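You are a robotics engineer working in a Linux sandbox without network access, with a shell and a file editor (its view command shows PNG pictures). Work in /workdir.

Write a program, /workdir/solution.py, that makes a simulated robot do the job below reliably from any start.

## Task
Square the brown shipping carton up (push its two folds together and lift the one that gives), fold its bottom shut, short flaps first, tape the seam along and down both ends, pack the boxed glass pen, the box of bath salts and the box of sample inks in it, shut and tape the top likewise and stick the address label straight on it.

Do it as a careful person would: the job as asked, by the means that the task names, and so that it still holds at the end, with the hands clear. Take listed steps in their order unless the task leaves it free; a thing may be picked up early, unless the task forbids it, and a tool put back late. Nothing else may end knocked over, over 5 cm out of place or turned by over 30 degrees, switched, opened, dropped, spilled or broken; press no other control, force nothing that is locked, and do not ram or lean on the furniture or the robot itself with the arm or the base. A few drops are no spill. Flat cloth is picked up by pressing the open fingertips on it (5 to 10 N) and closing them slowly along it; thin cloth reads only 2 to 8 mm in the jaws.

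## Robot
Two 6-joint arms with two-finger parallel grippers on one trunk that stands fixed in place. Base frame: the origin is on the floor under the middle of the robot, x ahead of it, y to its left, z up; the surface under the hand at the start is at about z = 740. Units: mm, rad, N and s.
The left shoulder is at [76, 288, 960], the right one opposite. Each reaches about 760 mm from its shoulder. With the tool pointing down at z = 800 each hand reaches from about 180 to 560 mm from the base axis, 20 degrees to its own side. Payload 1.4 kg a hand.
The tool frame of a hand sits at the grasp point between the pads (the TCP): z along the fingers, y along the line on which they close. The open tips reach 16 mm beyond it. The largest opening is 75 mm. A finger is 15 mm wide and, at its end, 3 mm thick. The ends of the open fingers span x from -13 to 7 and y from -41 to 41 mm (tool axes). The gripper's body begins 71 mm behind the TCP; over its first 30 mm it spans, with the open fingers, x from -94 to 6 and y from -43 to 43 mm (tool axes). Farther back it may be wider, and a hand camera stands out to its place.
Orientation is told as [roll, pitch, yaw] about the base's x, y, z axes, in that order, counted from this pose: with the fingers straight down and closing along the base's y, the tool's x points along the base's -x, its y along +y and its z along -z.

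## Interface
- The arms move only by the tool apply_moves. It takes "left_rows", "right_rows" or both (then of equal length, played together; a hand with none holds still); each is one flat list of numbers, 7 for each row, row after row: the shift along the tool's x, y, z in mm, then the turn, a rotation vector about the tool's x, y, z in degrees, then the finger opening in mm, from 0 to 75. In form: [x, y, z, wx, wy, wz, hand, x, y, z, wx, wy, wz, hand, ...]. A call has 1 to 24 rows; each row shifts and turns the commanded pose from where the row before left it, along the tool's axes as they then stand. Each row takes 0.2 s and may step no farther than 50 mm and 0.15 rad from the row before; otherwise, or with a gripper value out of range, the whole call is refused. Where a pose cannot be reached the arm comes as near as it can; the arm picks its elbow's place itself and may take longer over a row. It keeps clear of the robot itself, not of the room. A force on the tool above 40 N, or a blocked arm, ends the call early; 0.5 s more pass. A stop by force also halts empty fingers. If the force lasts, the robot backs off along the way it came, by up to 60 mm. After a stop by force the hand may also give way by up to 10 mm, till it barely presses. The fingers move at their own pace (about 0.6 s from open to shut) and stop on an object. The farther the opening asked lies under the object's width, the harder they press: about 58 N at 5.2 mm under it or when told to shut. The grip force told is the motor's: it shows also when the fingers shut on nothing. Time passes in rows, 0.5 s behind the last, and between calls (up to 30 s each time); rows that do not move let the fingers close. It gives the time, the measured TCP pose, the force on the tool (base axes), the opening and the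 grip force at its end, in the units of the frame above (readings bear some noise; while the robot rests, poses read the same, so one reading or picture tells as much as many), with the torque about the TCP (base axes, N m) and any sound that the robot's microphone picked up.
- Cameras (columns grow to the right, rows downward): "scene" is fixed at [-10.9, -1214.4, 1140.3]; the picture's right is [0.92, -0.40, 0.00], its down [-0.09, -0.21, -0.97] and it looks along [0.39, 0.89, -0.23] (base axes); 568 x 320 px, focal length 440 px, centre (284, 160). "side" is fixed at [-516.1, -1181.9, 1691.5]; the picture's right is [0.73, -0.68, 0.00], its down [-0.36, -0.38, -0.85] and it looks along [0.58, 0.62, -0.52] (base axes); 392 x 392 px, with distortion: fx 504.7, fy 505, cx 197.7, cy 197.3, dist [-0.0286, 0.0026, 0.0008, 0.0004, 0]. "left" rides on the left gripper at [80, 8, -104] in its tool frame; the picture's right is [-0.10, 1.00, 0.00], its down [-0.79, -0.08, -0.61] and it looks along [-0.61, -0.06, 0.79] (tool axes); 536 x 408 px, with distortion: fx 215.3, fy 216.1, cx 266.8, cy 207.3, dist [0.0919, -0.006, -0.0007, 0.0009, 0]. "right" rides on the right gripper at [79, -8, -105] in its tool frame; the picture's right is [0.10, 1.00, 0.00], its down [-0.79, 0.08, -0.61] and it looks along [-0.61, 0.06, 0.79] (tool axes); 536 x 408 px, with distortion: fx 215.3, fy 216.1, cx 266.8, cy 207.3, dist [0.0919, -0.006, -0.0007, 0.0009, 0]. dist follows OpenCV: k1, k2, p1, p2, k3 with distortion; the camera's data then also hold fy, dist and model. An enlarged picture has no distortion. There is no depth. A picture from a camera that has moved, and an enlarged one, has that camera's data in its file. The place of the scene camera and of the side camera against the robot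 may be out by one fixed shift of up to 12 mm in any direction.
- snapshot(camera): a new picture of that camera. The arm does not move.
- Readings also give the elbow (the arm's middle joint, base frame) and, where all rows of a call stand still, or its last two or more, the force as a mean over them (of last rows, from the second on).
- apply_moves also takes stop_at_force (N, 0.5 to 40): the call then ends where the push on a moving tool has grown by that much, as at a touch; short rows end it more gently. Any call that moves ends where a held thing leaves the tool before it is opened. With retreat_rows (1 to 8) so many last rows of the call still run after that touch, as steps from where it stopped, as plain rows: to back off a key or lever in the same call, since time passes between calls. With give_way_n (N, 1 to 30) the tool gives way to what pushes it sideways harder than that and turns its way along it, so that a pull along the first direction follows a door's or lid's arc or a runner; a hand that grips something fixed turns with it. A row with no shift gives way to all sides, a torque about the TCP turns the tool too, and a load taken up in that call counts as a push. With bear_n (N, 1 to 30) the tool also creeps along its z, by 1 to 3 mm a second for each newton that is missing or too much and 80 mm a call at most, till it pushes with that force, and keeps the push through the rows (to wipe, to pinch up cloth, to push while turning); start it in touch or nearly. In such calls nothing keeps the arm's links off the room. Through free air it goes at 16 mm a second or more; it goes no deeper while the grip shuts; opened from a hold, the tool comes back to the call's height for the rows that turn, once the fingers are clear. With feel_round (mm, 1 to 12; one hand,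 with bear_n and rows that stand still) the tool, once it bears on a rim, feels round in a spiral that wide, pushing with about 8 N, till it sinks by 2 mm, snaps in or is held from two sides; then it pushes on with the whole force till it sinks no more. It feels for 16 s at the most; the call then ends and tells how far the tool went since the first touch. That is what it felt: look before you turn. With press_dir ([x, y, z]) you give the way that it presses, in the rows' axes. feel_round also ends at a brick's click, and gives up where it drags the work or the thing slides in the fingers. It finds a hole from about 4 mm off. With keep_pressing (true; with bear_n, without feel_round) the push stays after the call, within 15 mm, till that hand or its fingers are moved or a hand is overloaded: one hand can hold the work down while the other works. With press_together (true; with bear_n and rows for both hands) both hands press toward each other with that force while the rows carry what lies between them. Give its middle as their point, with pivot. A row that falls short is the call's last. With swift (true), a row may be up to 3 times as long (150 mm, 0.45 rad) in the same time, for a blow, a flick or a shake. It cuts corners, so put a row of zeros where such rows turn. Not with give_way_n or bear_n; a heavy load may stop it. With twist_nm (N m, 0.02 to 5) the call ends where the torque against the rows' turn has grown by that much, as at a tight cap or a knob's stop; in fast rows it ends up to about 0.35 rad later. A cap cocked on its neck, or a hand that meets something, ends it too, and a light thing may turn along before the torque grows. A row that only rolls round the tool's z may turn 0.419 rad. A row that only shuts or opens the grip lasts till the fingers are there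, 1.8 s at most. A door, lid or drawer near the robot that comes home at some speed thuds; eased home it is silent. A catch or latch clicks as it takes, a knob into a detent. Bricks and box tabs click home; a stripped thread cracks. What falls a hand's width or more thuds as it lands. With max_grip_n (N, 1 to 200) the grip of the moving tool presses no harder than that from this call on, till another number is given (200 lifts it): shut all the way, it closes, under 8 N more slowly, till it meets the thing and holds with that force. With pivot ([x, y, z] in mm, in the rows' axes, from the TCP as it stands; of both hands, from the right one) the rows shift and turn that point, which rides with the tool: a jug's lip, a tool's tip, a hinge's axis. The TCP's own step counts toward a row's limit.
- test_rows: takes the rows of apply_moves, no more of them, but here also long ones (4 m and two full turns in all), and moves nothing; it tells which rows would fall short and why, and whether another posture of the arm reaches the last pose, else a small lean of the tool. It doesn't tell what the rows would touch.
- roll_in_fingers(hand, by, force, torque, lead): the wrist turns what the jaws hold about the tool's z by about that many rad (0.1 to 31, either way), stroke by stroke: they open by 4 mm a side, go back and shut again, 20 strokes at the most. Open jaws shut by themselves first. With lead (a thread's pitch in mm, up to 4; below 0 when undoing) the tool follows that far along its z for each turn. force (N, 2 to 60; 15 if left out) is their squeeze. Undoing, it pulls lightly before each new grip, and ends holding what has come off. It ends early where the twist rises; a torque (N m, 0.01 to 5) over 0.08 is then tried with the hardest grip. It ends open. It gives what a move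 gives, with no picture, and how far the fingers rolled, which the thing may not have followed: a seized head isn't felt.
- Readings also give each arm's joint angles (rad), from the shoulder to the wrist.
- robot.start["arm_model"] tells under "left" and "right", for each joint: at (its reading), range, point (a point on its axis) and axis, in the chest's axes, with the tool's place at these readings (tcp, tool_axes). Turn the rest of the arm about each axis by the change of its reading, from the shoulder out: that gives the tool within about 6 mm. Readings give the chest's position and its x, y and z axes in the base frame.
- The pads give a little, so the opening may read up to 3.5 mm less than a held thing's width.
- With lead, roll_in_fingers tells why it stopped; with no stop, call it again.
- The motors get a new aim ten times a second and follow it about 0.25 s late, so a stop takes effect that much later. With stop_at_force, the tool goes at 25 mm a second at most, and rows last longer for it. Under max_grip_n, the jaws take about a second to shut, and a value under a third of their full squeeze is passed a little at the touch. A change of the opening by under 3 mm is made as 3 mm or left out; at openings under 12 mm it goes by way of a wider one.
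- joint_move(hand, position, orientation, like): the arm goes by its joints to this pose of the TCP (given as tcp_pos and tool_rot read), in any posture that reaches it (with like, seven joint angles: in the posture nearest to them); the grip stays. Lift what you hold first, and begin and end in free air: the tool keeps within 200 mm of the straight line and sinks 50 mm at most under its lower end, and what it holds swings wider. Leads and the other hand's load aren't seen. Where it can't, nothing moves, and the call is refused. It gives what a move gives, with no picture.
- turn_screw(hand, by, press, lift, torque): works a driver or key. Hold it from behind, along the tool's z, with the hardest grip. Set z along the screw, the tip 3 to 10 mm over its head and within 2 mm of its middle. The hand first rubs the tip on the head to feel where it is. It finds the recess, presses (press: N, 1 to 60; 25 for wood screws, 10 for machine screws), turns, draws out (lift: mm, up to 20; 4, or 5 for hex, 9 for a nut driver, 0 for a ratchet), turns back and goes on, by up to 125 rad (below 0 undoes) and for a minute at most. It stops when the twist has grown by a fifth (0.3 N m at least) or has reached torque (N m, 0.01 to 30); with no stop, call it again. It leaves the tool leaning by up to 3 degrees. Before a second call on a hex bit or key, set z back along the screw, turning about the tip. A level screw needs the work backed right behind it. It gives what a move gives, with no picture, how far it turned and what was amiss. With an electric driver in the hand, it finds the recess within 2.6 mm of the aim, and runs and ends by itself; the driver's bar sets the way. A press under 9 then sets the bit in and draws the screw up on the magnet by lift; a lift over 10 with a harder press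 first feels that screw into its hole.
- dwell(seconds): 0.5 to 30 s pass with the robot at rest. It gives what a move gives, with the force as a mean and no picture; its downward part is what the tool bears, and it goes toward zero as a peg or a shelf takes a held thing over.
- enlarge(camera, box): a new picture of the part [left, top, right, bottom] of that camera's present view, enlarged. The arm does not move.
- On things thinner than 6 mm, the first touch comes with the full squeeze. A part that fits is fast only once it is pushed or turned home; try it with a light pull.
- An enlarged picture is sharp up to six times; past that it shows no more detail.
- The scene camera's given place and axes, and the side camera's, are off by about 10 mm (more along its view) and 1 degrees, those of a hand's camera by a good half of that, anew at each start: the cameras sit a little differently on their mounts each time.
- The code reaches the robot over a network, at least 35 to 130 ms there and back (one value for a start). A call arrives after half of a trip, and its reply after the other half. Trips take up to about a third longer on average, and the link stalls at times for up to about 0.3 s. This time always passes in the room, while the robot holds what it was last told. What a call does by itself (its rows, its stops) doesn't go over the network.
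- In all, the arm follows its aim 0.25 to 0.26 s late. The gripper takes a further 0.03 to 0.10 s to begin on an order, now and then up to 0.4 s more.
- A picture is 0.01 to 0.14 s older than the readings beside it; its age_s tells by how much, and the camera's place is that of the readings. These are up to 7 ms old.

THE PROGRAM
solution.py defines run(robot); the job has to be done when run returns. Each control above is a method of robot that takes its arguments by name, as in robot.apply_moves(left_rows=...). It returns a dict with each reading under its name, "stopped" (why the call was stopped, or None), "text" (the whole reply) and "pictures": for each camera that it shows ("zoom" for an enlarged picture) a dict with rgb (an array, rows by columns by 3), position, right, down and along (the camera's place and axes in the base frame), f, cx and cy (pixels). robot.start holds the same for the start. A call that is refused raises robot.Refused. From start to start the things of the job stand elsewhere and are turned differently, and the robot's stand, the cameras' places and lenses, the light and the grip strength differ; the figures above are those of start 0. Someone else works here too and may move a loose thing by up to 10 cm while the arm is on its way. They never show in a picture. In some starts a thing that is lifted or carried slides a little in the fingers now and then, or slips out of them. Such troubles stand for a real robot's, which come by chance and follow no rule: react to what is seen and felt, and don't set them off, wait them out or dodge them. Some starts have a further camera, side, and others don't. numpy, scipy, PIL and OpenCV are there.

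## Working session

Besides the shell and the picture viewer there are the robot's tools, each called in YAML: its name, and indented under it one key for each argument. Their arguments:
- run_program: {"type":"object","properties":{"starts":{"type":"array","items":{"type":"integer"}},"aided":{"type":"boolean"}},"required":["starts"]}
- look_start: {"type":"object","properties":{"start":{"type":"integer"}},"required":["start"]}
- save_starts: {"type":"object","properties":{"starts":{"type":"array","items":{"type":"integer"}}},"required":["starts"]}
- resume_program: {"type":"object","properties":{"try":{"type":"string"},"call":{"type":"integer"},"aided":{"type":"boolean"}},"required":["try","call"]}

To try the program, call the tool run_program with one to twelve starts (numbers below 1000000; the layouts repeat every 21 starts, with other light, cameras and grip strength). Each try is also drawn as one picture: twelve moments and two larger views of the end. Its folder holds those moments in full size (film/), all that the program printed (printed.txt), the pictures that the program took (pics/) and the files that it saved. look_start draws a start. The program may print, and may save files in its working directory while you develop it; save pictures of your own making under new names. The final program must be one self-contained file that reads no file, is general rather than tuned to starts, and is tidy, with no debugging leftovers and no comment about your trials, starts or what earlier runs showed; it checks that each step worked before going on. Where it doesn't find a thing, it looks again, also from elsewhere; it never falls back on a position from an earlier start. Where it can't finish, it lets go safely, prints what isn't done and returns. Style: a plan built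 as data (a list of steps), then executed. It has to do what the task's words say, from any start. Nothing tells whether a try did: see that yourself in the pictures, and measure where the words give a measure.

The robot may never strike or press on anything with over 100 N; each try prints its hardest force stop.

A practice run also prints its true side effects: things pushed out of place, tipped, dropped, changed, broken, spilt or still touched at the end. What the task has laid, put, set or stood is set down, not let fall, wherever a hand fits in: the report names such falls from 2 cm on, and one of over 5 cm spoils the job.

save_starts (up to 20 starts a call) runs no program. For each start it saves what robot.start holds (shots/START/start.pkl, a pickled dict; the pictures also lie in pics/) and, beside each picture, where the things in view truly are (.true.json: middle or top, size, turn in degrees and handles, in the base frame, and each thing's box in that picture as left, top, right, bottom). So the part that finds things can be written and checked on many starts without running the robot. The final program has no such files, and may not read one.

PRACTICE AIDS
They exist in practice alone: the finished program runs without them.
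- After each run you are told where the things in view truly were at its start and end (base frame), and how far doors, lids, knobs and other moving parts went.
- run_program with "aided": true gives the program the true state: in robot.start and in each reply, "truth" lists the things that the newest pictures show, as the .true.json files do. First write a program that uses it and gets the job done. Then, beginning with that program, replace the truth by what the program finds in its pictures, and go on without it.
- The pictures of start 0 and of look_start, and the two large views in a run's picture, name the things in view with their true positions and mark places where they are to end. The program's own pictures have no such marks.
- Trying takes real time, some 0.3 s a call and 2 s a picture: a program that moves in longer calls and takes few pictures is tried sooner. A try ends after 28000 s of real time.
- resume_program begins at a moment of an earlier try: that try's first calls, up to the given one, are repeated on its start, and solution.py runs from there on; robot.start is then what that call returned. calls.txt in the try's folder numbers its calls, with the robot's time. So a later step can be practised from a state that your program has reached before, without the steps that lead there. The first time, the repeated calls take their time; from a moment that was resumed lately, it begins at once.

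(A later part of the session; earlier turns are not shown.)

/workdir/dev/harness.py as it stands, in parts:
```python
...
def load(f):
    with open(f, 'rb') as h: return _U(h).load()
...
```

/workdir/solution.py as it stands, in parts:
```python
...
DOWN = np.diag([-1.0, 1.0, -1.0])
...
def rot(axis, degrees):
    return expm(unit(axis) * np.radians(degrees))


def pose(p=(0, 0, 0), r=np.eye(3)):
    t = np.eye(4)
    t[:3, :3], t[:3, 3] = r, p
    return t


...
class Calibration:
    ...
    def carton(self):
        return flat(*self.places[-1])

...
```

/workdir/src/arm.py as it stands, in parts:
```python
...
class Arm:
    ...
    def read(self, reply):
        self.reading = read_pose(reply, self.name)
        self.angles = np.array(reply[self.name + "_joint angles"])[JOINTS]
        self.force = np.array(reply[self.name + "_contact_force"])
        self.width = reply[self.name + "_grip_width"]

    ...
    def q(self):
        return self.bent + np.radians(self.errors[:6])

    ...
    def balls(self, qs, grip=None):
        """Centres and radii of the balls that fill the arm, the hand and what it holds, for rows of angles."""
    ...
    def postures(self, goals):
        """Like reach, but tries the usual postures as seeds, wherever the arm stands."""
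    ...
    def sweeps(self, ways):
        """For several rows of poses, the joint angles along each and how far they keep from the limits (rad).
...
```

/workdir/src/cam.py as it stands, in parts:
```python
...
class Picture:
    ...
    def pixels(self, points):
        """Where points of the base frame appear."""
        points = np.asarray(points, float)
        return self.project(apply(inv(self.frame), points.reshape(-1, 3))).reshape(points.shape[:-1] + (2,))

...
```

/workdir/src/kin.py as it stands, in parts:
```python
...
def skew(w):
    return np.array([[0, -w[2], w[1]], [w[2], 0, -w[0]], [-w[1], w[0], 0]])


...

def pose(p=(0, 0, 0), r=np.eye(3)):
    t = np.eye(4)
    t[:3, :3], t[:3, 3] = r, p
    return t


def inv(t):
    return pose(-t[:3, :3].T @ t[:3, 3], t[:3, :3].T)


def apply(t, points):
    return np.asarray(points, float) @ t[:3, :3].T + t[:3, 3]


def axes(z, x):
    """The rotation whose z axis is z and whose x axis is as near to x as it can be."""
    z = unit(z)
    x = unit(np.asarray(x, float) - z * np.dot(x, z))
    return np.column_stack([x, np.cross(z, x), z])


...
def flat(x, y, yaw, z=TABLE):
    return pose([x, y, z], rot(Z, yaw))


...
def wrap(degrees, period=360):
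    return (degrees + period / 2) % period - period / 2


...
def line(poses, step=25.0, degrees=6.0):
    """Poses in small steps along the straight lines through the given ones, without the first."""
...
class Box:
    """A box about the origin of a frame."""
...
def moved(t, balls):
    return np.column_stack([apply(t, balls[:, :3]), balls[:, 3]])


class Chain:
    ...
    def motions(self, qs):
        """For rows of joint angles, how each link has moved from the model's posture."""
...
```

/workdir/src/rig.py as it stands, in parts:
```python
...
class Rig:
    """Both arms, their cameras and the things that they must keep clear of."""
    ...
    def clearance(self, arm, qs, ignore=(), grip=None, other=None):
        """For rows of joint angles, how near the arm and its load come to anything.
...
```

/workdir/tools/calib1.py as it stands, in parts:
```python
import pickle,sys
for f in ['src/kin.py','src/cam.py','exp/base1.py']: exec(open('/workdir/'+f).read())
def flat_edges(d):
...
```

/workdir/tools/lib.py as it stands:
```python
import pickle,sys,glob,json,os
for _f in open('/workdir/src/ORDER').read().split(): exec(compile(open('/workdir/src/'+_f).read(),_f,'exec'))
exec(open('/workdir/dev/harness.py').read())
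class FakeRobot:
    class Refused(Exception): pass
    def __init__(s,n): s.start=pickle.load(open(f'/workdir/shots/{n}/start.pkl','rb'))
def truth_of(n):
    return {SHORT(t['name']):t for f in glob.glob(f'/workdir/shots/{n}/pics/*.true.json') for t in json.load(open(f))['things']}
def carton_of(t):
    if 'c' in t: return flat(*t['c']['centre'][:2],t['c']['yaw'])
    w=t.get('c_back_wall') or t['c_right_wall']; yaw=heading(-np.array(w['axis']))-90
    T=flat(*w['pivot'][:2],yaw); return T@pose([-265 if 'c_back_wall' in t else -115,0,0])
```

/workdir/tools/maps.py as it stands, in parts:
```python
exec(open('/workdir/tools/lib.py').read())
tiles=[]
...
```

View /tmp/m.png

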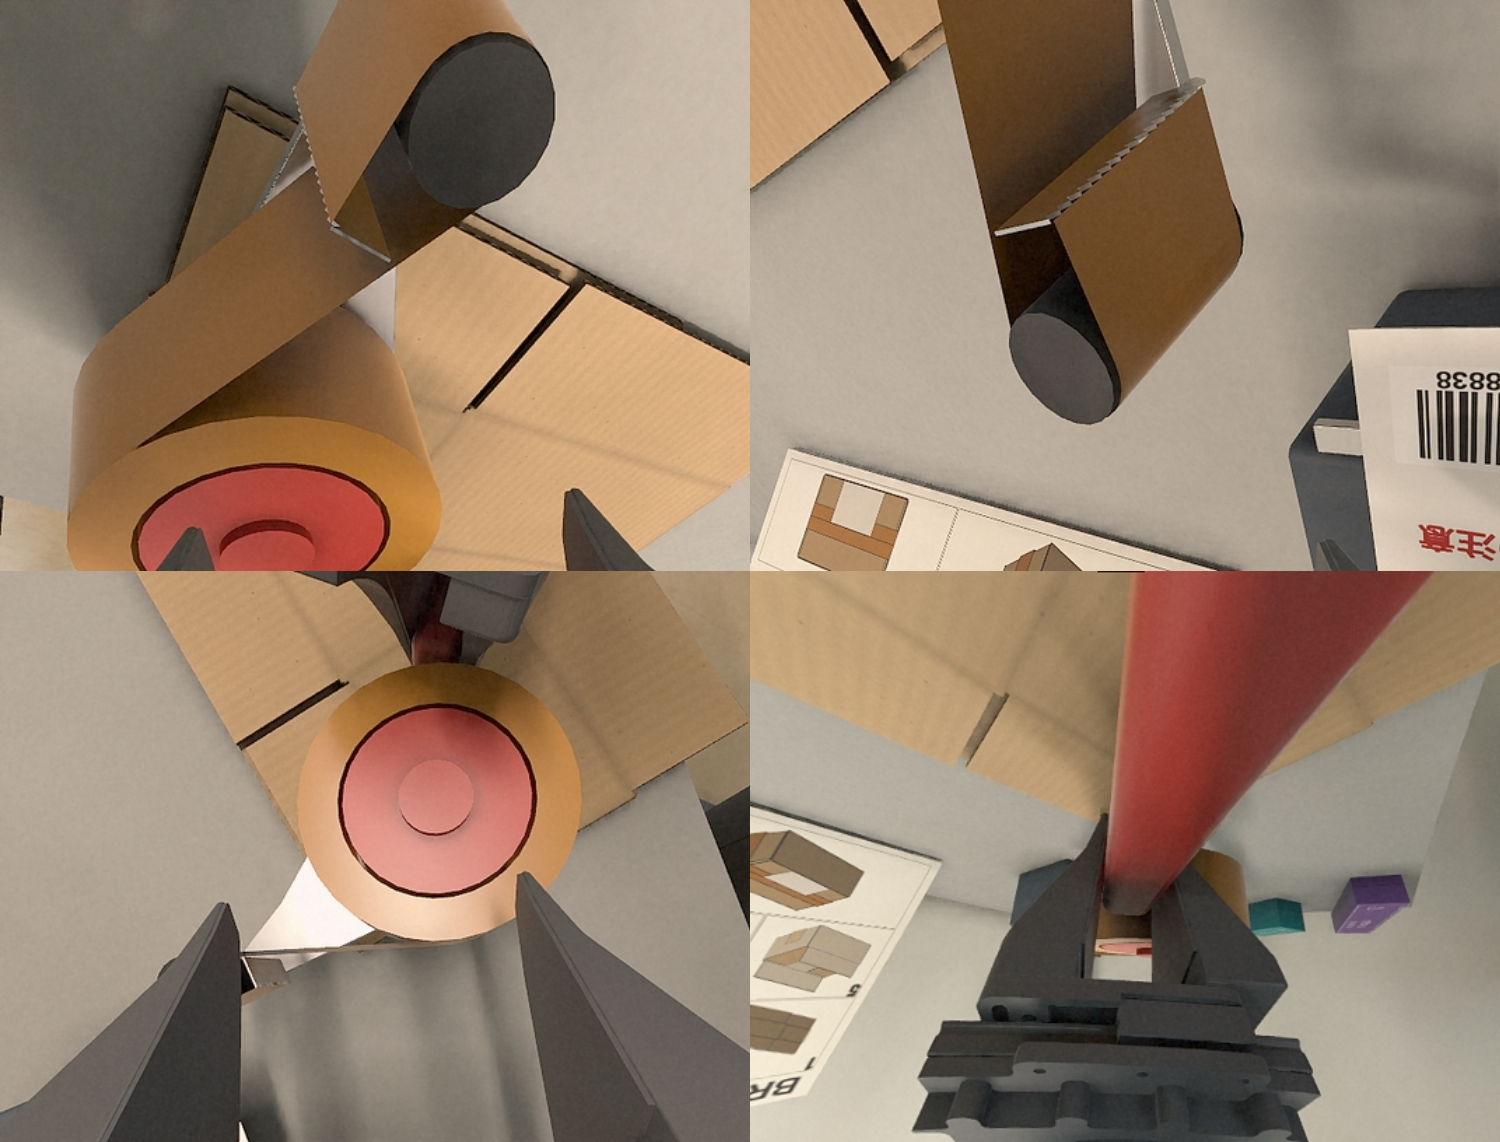

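```bash
cd /workdir && cat > /tmp/g.py <<'E'
exec(open('/workdir/tools/lib.py').read())
d=load(glob.glob('/workdir/runs/018*/gun.pkl')[0]); P=d['pics']; job=load(glob.glob('/workdir/runs/018*/ck*')[0])['job']
F=job.G@flat(381,-88,48,833); tiles=[]
print(inv(F)@d['G'])
for p in P[:3]:
    xs,ys=np.meshgrid(np.arange(-20,180,.25),np.arange(70,-90,-.25)); pts=apply(F,np.stack([xs,ys,0*xs+25],-1).reshape(-1,3)); px=p.pixels(pts).reshape(xs.shape+(2,)).astype(np.float32)
    im=cv2.remap(np.clip(255*(p.rgb/255)**0.7,0,255).astype(np.uint8),px[...,0],px[...,1],cv2.INTER_LINEAR)
    for x in range(-20,180,20): cv2.line(im,((x+20)*4,0),((x+20)*4,640),(0,255,255),1); cv2.putText(im,str(x),((x+20)*4+2,12),0,.45,(255,255,255))
    for y in range(-80,70,20): cv2.line(im,(0,(70-y)*4),(800,(70-y)*4),(0,255,255),1); cv2.putText(im,str(y),(2,(70-y)*4-2),0,.45,(255,255,255))
    tiles.append(im[:,380:] if len(tiles)<2 else im)
cv2.imwrite('/tmp/m.png',np.hstack(tiles)[...,::-1])
E
python3 /tmp/g.py
```

```text
Traceback (most recent call last):
  File "/tmp/g.py", line 2, in <module>
    d=load(glob.glob('/workdir/runs/018*/gun.pkl')[0]); P=d['pics']; job=load(glob.glob('/workdir/runs/018*/ck*')[0])['job']
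                                                                         ~~~~^^^^^^^^^^^^^^^^^^^^^^^^^^^^^^^^^^^^^^^^
  File "<string>", line 24, in load
  File "<string>", line 17, in persistent_load
KeyError: 'Job'
```

View /tmp/m.png

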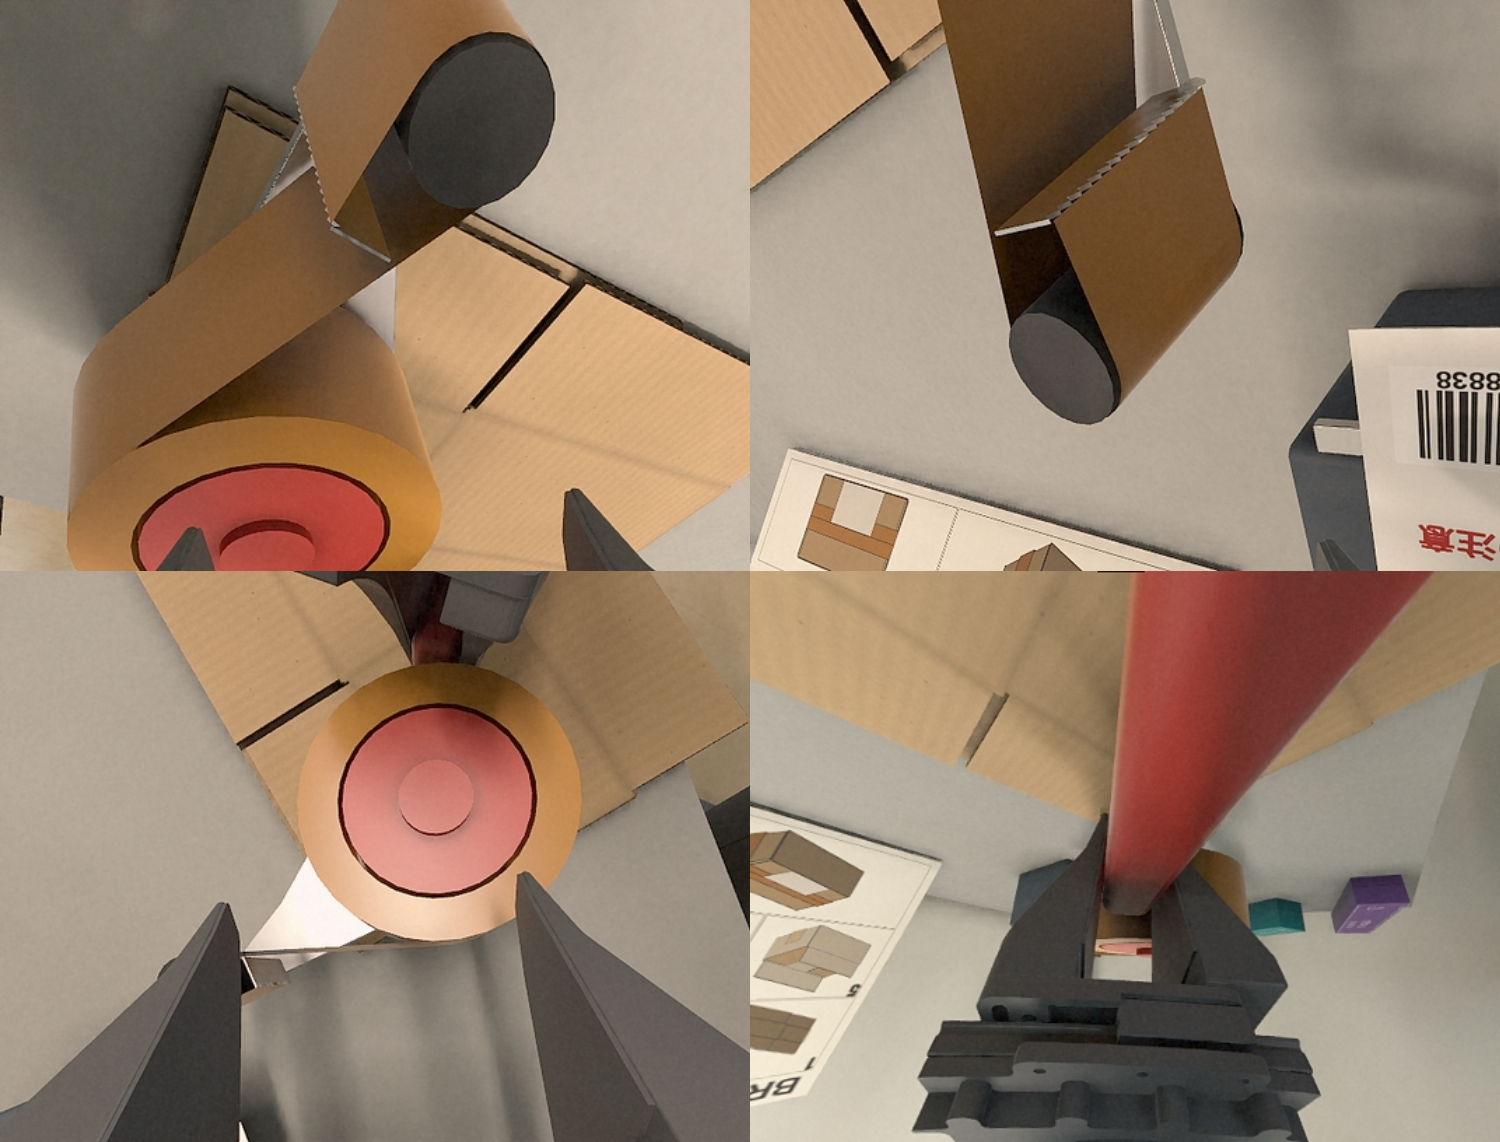

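```bash
cd /workdir && echo "exec(open('/workdir/exp/common.py').read())" >> tools/lib.py
python3 /tmp/g.py
```

```text
[[ 1.  -0.   0.  -0.8]
 [ 0.   1.   0.   1.5]
 [ 0.   0.   1.  -3. ]
 [ 0.   0.   0.   1. ]]
```

View /tmp/m.png

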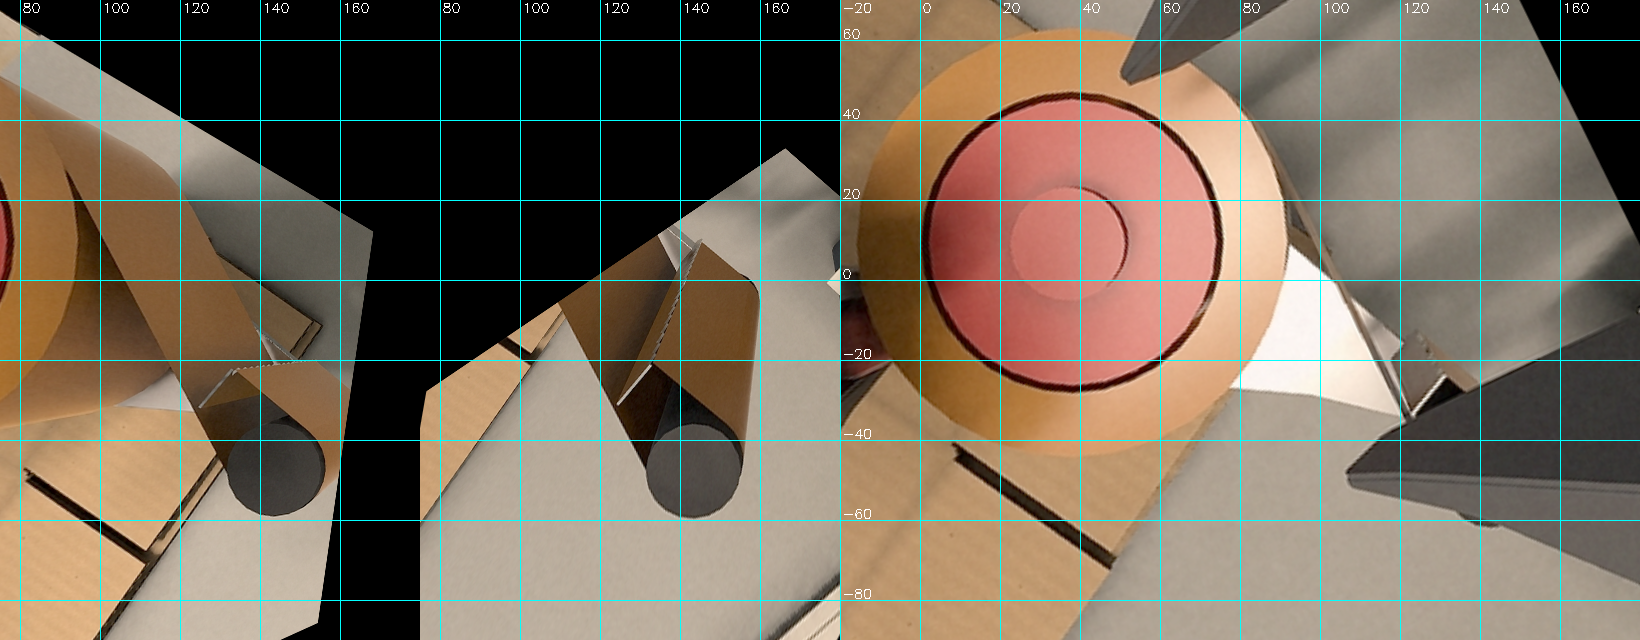

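```bash
cd /workdir && cat > /tmp/g.py <<'E'
exec(open('/workdir/tools/lib.py').read())
rig=Rig(FakeRobot(4)); L,R=rig.arms
ROLLER=np.array([142.,-49.5,0])
def gun(B,u,w,al):
    a=np.radians(al); xg=X*np.cos(a)-Z*np.sin(a); yg=X*np.sin(a)+Z*np.cos(a)
    return B@pose([u,0,w],np.column_stack([xg,yg,np.cross(xg,yg)]))@pose(-ROLLER)
keys=[(150,-55,75),(130,-55,75),(130,10,75),(60,12,75),(0,12,75),(-60,12,60),(-130,10,42),(-132,-50,40),(-140,-80,45),(-145,-80,70)]
for tilt in (30,):
  g=pose([-42,-17,-7],rot(Y,-tilt)@DOWN); R.grip=22
  R.held=moved(inv(g),np.vstack([Box(np.eye(4),[-153,-28,-16],[-20,-6,16]).balls(12),[[40,7,0,56]]]))
  for H in (927,854.5):
    print('tilt',tilt,'H',H,'headings -75..45; cols y=150..-350')
    for x in (500,440,380,320):
        s=''
        for y in (150,50,-50,-150,-250,-350):
            hs=range(-75,46,15); qs,sl=R.sweeps([[gun(flat(x,y,h,H),*k)@g for k in keys] for h in hs])
            s+=''.join('.' if v<0 else ('#' if rig.clearance(R,q,('arm',)).min()>5 else 'o') for q,v in zip(qs,sl))+' '
        print(x,s)
E
python3 /tmp/g.py
```

```text
tilt 30 H 927 headings -75..45; cols y=150..-350
500 ......... ......... ......... ......... ......... ......... 
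440 ......... ......... ......... ......... ....#.... ...#..... 
380 ......... ......... ......... .....o... ......... ......... 
320 ......... ......... ......... ......... ......... ......... 
tilt 30 H 854.5 headings -75..45; cols y=150..-350
500 ......... ......... ......... ......... ......... ......... 
440 ......... ......... ......... ......... ......... ......... 
380 ......... ......... ......... ......... ......... ......... 
320 ......... ......... ......... ......... ......... ......... 
```

```bash
cd /workdir && cat > /tmp/g.py <<'E'
exec(open('/workdir/tools/lib.py').read())
rig=Rig(FakeRobot(4)); L,R=rig.arms
print(np.degrees(R.chain.low),np.degrees(R.chain.high),np.degrees(R.motors.low)); print(R.chain.points)
ROLLER=np.array([142.,-49.5,0])
def gun(B,u,w,al):
    a=np.radians(al); xg=X*np.cos(a)-Z*np.sin(a); yg=X*np.sin(a)+Z*np.cos(a)
    return B@pose([u,0,w],np.column_stack([xg,yg,np.cross(xg,yg)]))@pose(-ROLLER)
keys=[(140,-55,70),(130,10,70),(0,12,70),(-130,10,42),(-135,-60,42),(-145,-80,70)]
g=pose([-42,-17,-7],rot(Y,-30)@DOWN)
for H in (927,854.5):
  for x,y in ((450,-100),(450,-250)):
    for h in (-60,-40,-20,0):
        G=[gun(flat(x,y,h,H),*k)@g for k in keys]; q,ok=R.postures(G); s=''
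        for a,o in zip(q,ok):
            lim=[f'{j+1}{"-" if a[j]<R.chain.low[j]+.01 else "+"}' for j in range(6) if min(a[j]-R.chain.low[j],R.chain.high[j]-a[j])<.01]
            s+=('ok'+str(np.degrees(a[2:]).astype(int).tolist()).replace(' ','') if o else 'X'+','.join(lim)).ljust(22)
        print(H,x,y,h,s)
E
python3 /tmp/g.py
```

```text
[-142.3  -82.3   28.6  -85.1    4.9 -114.6] [167.3 112.3 170.4  85.1 175.1 114.6] [-148.  -88.    2.  -88.    2. -118.]
[[  60.1 -300.   919.2]
 [  79.3 -294.5  960.1]
 [ 138.3 -277.5 1216.9]
 [ 379.8 -208.1 1195.5]
 [ 417.8 -197.2 1121.6]
 [ 379.8 -207.8 1086.2]]
927 450 -100 -60 X6+                   X6+                   X6+                   X6+                   X6+                   X6+                   
927 450 -100 -40 X6+                   X6+                   X6+                   X6+                   X6+                   X6+                   
927 450 -100 -20 X6+                   X6+                   X6+                   X6+                   X6+                   X6+                   
927 450 -100 0 ok[59,50,31,98]       ok[44,65,31,98]       ok[94,47,32,101]      ok[150,22,46,108]     ok[166,7,47,109]      ok[143,24,35,109]     
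927 450 -250 -60 X6+                   X6+                   X6+                   X6+                   X6+                   X6+                   
927 450 -250 -40 X6+                   X6+                   X6+                   X6+                   X6+                   X6+                   
927 450 -250 -20 ok[75,47,31,95]       ok[63,61,31,95]       ok[102,51,31,97]      ok[150,36,43,106]     ok[166,30,44,106]     ok[147,35,33,103]     
927 450 -250 0 X3-,4+                X3-,4+                X4+                   X4+                   X4+                   X4+                   
854.5 450 -100 -60 X6+                   X6+                   X6+                   X6+                   X6+                   X6+                   
854.5 450 -100 -40 X6+                   X6+                   X6+                   X6+                   X6+                   X6+                   
854.5 450 -100 -20 X6+                   X6+                   X6+                   X6+                   X3+,6+                X6+                   
854.5 450 -100 0 ok[72,35,31,98]       ok[66,46,31,98]       ok[108,31,32,101]     ok[166,5,46,108]      X3+                   ok[155,1,35,109]      
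854.5 450 -250 -60 X6+                   X6+                   X6+                   X6+                   X6+                   X6+                   
854.5 450 -250 -40 X6+                   X6+                   X6+                   X6+                   X3+,6+                X3+,6+                
854.5 450 -250 -20 ok[87,32,31,95]       ok[81,44,31,95]       ok[117,35,31,97]      ok[167,27,43,106]     X2-,3+                ok[161,12,33,103]     
854.5 450 -250 0 ok[44,79,28,63]       X3-,4+                ok[88,79,28,53]       X4+                   ok[149,70,29,-13]     ok[132,68,32,32]      
```

```bash
cd /workdir && cat > /tmp/g.py <<'E'
exec(open('/workdir/tools/lib.py').read())
rig=Rig(FakeRobot(4)); L,R=rig.arms
ROLLER=np.array([142.,-49.5,0])
def gun(B,u,w,al):
    a=np.radians(al); xg=X*np.cos(a)-Z*np.sin(a); yg=X*np.sin(a)+Z*np.cos(a)
    return B@pose([u,0,w],np.column_stack([xg,yg,np.cross(xg,yg)]))@pose(-ROLLER)
keys=[(145,-55,70),(130,10,70),(0,12,65),(-130,10,45),(-135,-60,42),(-145,-80,70)]
hs=range(-120,31,10)
for sg,tilt in ((-1,30),(-1,15),(-1,0),(-1,-20),(1,30),(1,15),(1,0)):
  g=pose([-42,-17,-7],rot(Y,-tilt)@axes(-Z,sg*X)); R.grip=22
  R.held=moved(inv(g),np.vstack([Box(np.eye(4),[-153,-28,-16],[-20,-6,16]).balls(12),[[40,7,0,56]]]))
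  print('sg',sg,'tilt',tilt,'headings -120..30; cols y=50..-350;  b=bottom only t=top only')
  for x in (520,460,400,340):
        s=''
        for y in (50,-50,-150,-250,-350):
            ok=[]
            for H in (927,854.5):
                qs,sl=R.sweeps([[gun(flat(x,y,h,H),*k)@g for k in keys] for h in hs]); ok.append([v>=0 and rig.clearance(R,q,('arm',)).min()>-5 for q,v in zip(qs,sl)])
            s+=''.join('.bt#'[int(a)+2*int(b)] for a,b in zip(*ok))+' '
        print(x,s)
E
python3 /tmp/g.py
```

```text
sg -1 tilt 30 headings -120..30; cols y=50..-350;  b=bottom only t=top only
520 ................ ................ ................ ................ ................ 
460 ................ ................ ................ ..........bt.... .........bt..... 
400 ................ .............bt. ............b... ................ ................ 
340 ................ ..............b. ................ ................ ................ 
sg -1 tilt 15 headings -120..30; cols y=50..-350;  b=bottom only t=top only
520 ................ ................ ................ ................ ................ 
460 ................ .............t.. ............t... ...........t.... .........b...... 
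400 ................ ................ ............b... ..........b..... ................ 
340 ................ ..............#. ................ ................ ................ 
sg -1 tilt 0 headings -120..30; cols y=50..-350;  b=bottom only t=top only
520 ................ ................ ................ ................ ................ 
460 ................ ................ ................ ................ ................ 
400 ................ ................ ................ ................ ................ 
340 ................ ................ ................ ................ ................ 
sg -1 tilt -20 headings -120..30; cols y=50..-350;  b=bottom only t=top only
520 ................ ................ ................ ................ ................ 
460 ................ ................ ................ ................ ................ 
400 ................ ................ ................ ................ ................ 
340 ................ ................ ................ ................ ................ 
sg 1 tilt 30 headings -120..30; cols y=50..-350;  b=bottom only t=top only
520 .......t#tt..... ......####tt.... ....t#####t..... ...t######...... ..######t....... 
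460 .......t###tt... ......######t... ....t######b.... ...######bb..... .t######bb...... 
400 .......t#####t.. ......######bbt. ....t######b.... ..t########..... .########....... 
340 .......t......b. ......##....bb.. ....t###..##.... ...t#####b...... .t#####b........ 
sg 1 tilt 15 headings -120..30; cols y=50..-350;  b=bottom only t=top only
520 ......t####t.... .....#######t... ...#######b..... ..#######b...... t######bb....... 
460 ......#######t.. ....t######bb... ...#######bb.... .#######bb...... #######bbb...... 
400 ......#######b.. ....t######bbb.. ..t#######b..... .#######bb...... ######bb........ 
340 ......#b.....bb. ....t##b....b.b. ...####b.bbb.... .######bb....... ######b......... 
sg 1 tilt 0 headings -120..30; cols y=50..-350;  b=bottom only t=top only
520 .....t######t... ....######bbb... ..######bbbb.... t######bb....... ######bb........ 
460 .....#######bb.. ...#######bb.... .#######bb...... ######bb........ #####bb......... 
400 .....######bbbb. ..t######bb..... ########b....... bbb###bb........ b###bb.......... 
340 ....t###b..bb... ..######..b..... .bbbbb##bb...... bbbbbbbb........ bbbbbb.......... 
```

```bash
cd /workdir
python3 - <<'E'
s=open('src/kin.py').read()
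s+='''
    def solutions(self, goals):
        """Joint angles for many poses at once, in closed form and good to about a millimetre, and which are reached."""
        p, s = self.points, self.spins
        motion = np.reshape(goals, (-1, 4, 4)) @ inv(self.tool)
        wrist = p[5] + s[5] * np.dot(p[4] - p[5], s[5])
        place = motion[:, :3, :3] @ wrist + motion[:, :3, 3] - p[0]
        swing = angle_about(s[0], wrist - p[0], place)
        back = spun(s[0], -swing)
        place, spin = (back @ place[..., None])[..., 0] + p[0], back @ motion[:, :3, :3]
        way, hand = spin @ s[5], np.sign(np.cross(s[4], s[5]) @ s[1])
        bend = np.arcsin(np.clip(hand * way @ s[1], -1, 1)) - np.arcsin(hand * s[5] @ s[1])
        pitch = angle_about(s[1], s[5], way)
        roll = angle_about(s[5], s[4], spun(s[4], -bend) @ spun(s[1], -pitch) @ spin @ s[4])
        span = place - spun(s[1], pitch) @ (wrist - p[3]) - p[1]
        upper, lower = p[2] - p[1], p[3] - p[2]
        cosine = ((span ** 2).sum(axis=1) - upper @ upper - lower @ lower) / 2 / np.sqrt((upper @ upper) * (lower @ lower))
        crook = angle_about(s[1], upper, lower)
        elbow = np.sign(crook) * np.arccos(np.clip(cosine, -1, 1)) - crook
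        lift = angle_about(s[1], upper + spun(s[1], elbow) @ lower, span)
        qs = self.q0 + np.column_stack([swing, lift, elbow * np.sign(s[2] @ s[1]),
                                        (pitch - lift - elbow) * np.sign(s[3] @ s[1]), bend, roll])
        qs = wrap(qs, 2 * np.pi)
        return qs, ((qs > self.low) & (qs < self.high)).all(axis=1)
'''
s=s.replace('''def pose(p=(0''','''def spun(axis, angles):
    """Rotations about one axis by many angles in rad."""
    k, angles = skew(axis), np.asarray(angles)[..., None, None]
    return np.eye(3) + np.sin(angles) * k + (1 - np.cos(angles)) * (k @ k)


def angle_about(axis, a, b):
    """The angle in rad that turns a toward b about an axis."""
    return np.arctan2(np.cross(a, b) @ axis, (a * b).sum(axis=-1) - (a @ axis) * (b @ axis))


def pose(p=(0''')
open('src/kin.py','w').write(s)
E
cat > /tmp/g.py <<'E'
exec(open('/workdir/tools/lib.py').read())
job=load(glob.glob('/workdir/runs/018*/ck*')[0])['job']
for rig in (Rig(FakeRobot(4)),Rig(FakeRobot(9)),job.rig):
  for a in rig.arms:
    c=a.chain; q=np.random.default_rng(0).uniform(c.low,c.high,(3000,6)); q[:,0]*=.5; G=c.motions(q)[:,5]@c.tool
    t=time.time(); s,ok=c.solutions(G); t=time.time()-t
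    H=c.motions(s)[:,5]@c.tool; e=np.linalg.norm(H[:,:3,3]-G[:,:3,3],axis=1); er=np.abs(H[:,:3,:3]-G[:,:3,:3]).max((1,2))
    print(a.name,round(t,4),ok.mean(),np.percentile(e[ok],[50,95,100]),np.percentile(er[ok],[50,95,100])*57,(np.abs(s-q).max(1)<.05).mean())
E
python3 /tmp/g.py
```

```text
left 0.0035 0.8516666666666667 [0.  0.1 0.1] [0. 0. 0.] 0.8273333333333334
right 0.0034 0.8513333333333334 [0.  0.1 0.1] [0. 0. 0.] 0.828
left 0.0034 0.8513333333333334 [0. 0. 0.] [0. 0. 0.] 0.828
right 0.0034 0.8506666666666667 [0.  0.  0.1] [0. 0. 0.] 0.8266666666666667
left 0.0032 0.8526666666666667 [0.  0.1 0.1] [0. 0. 0.] 0.828
right 0.0031 0.85 [0.  0.1 0.1] [0. 0. 0.] 0.8266666666666667
```

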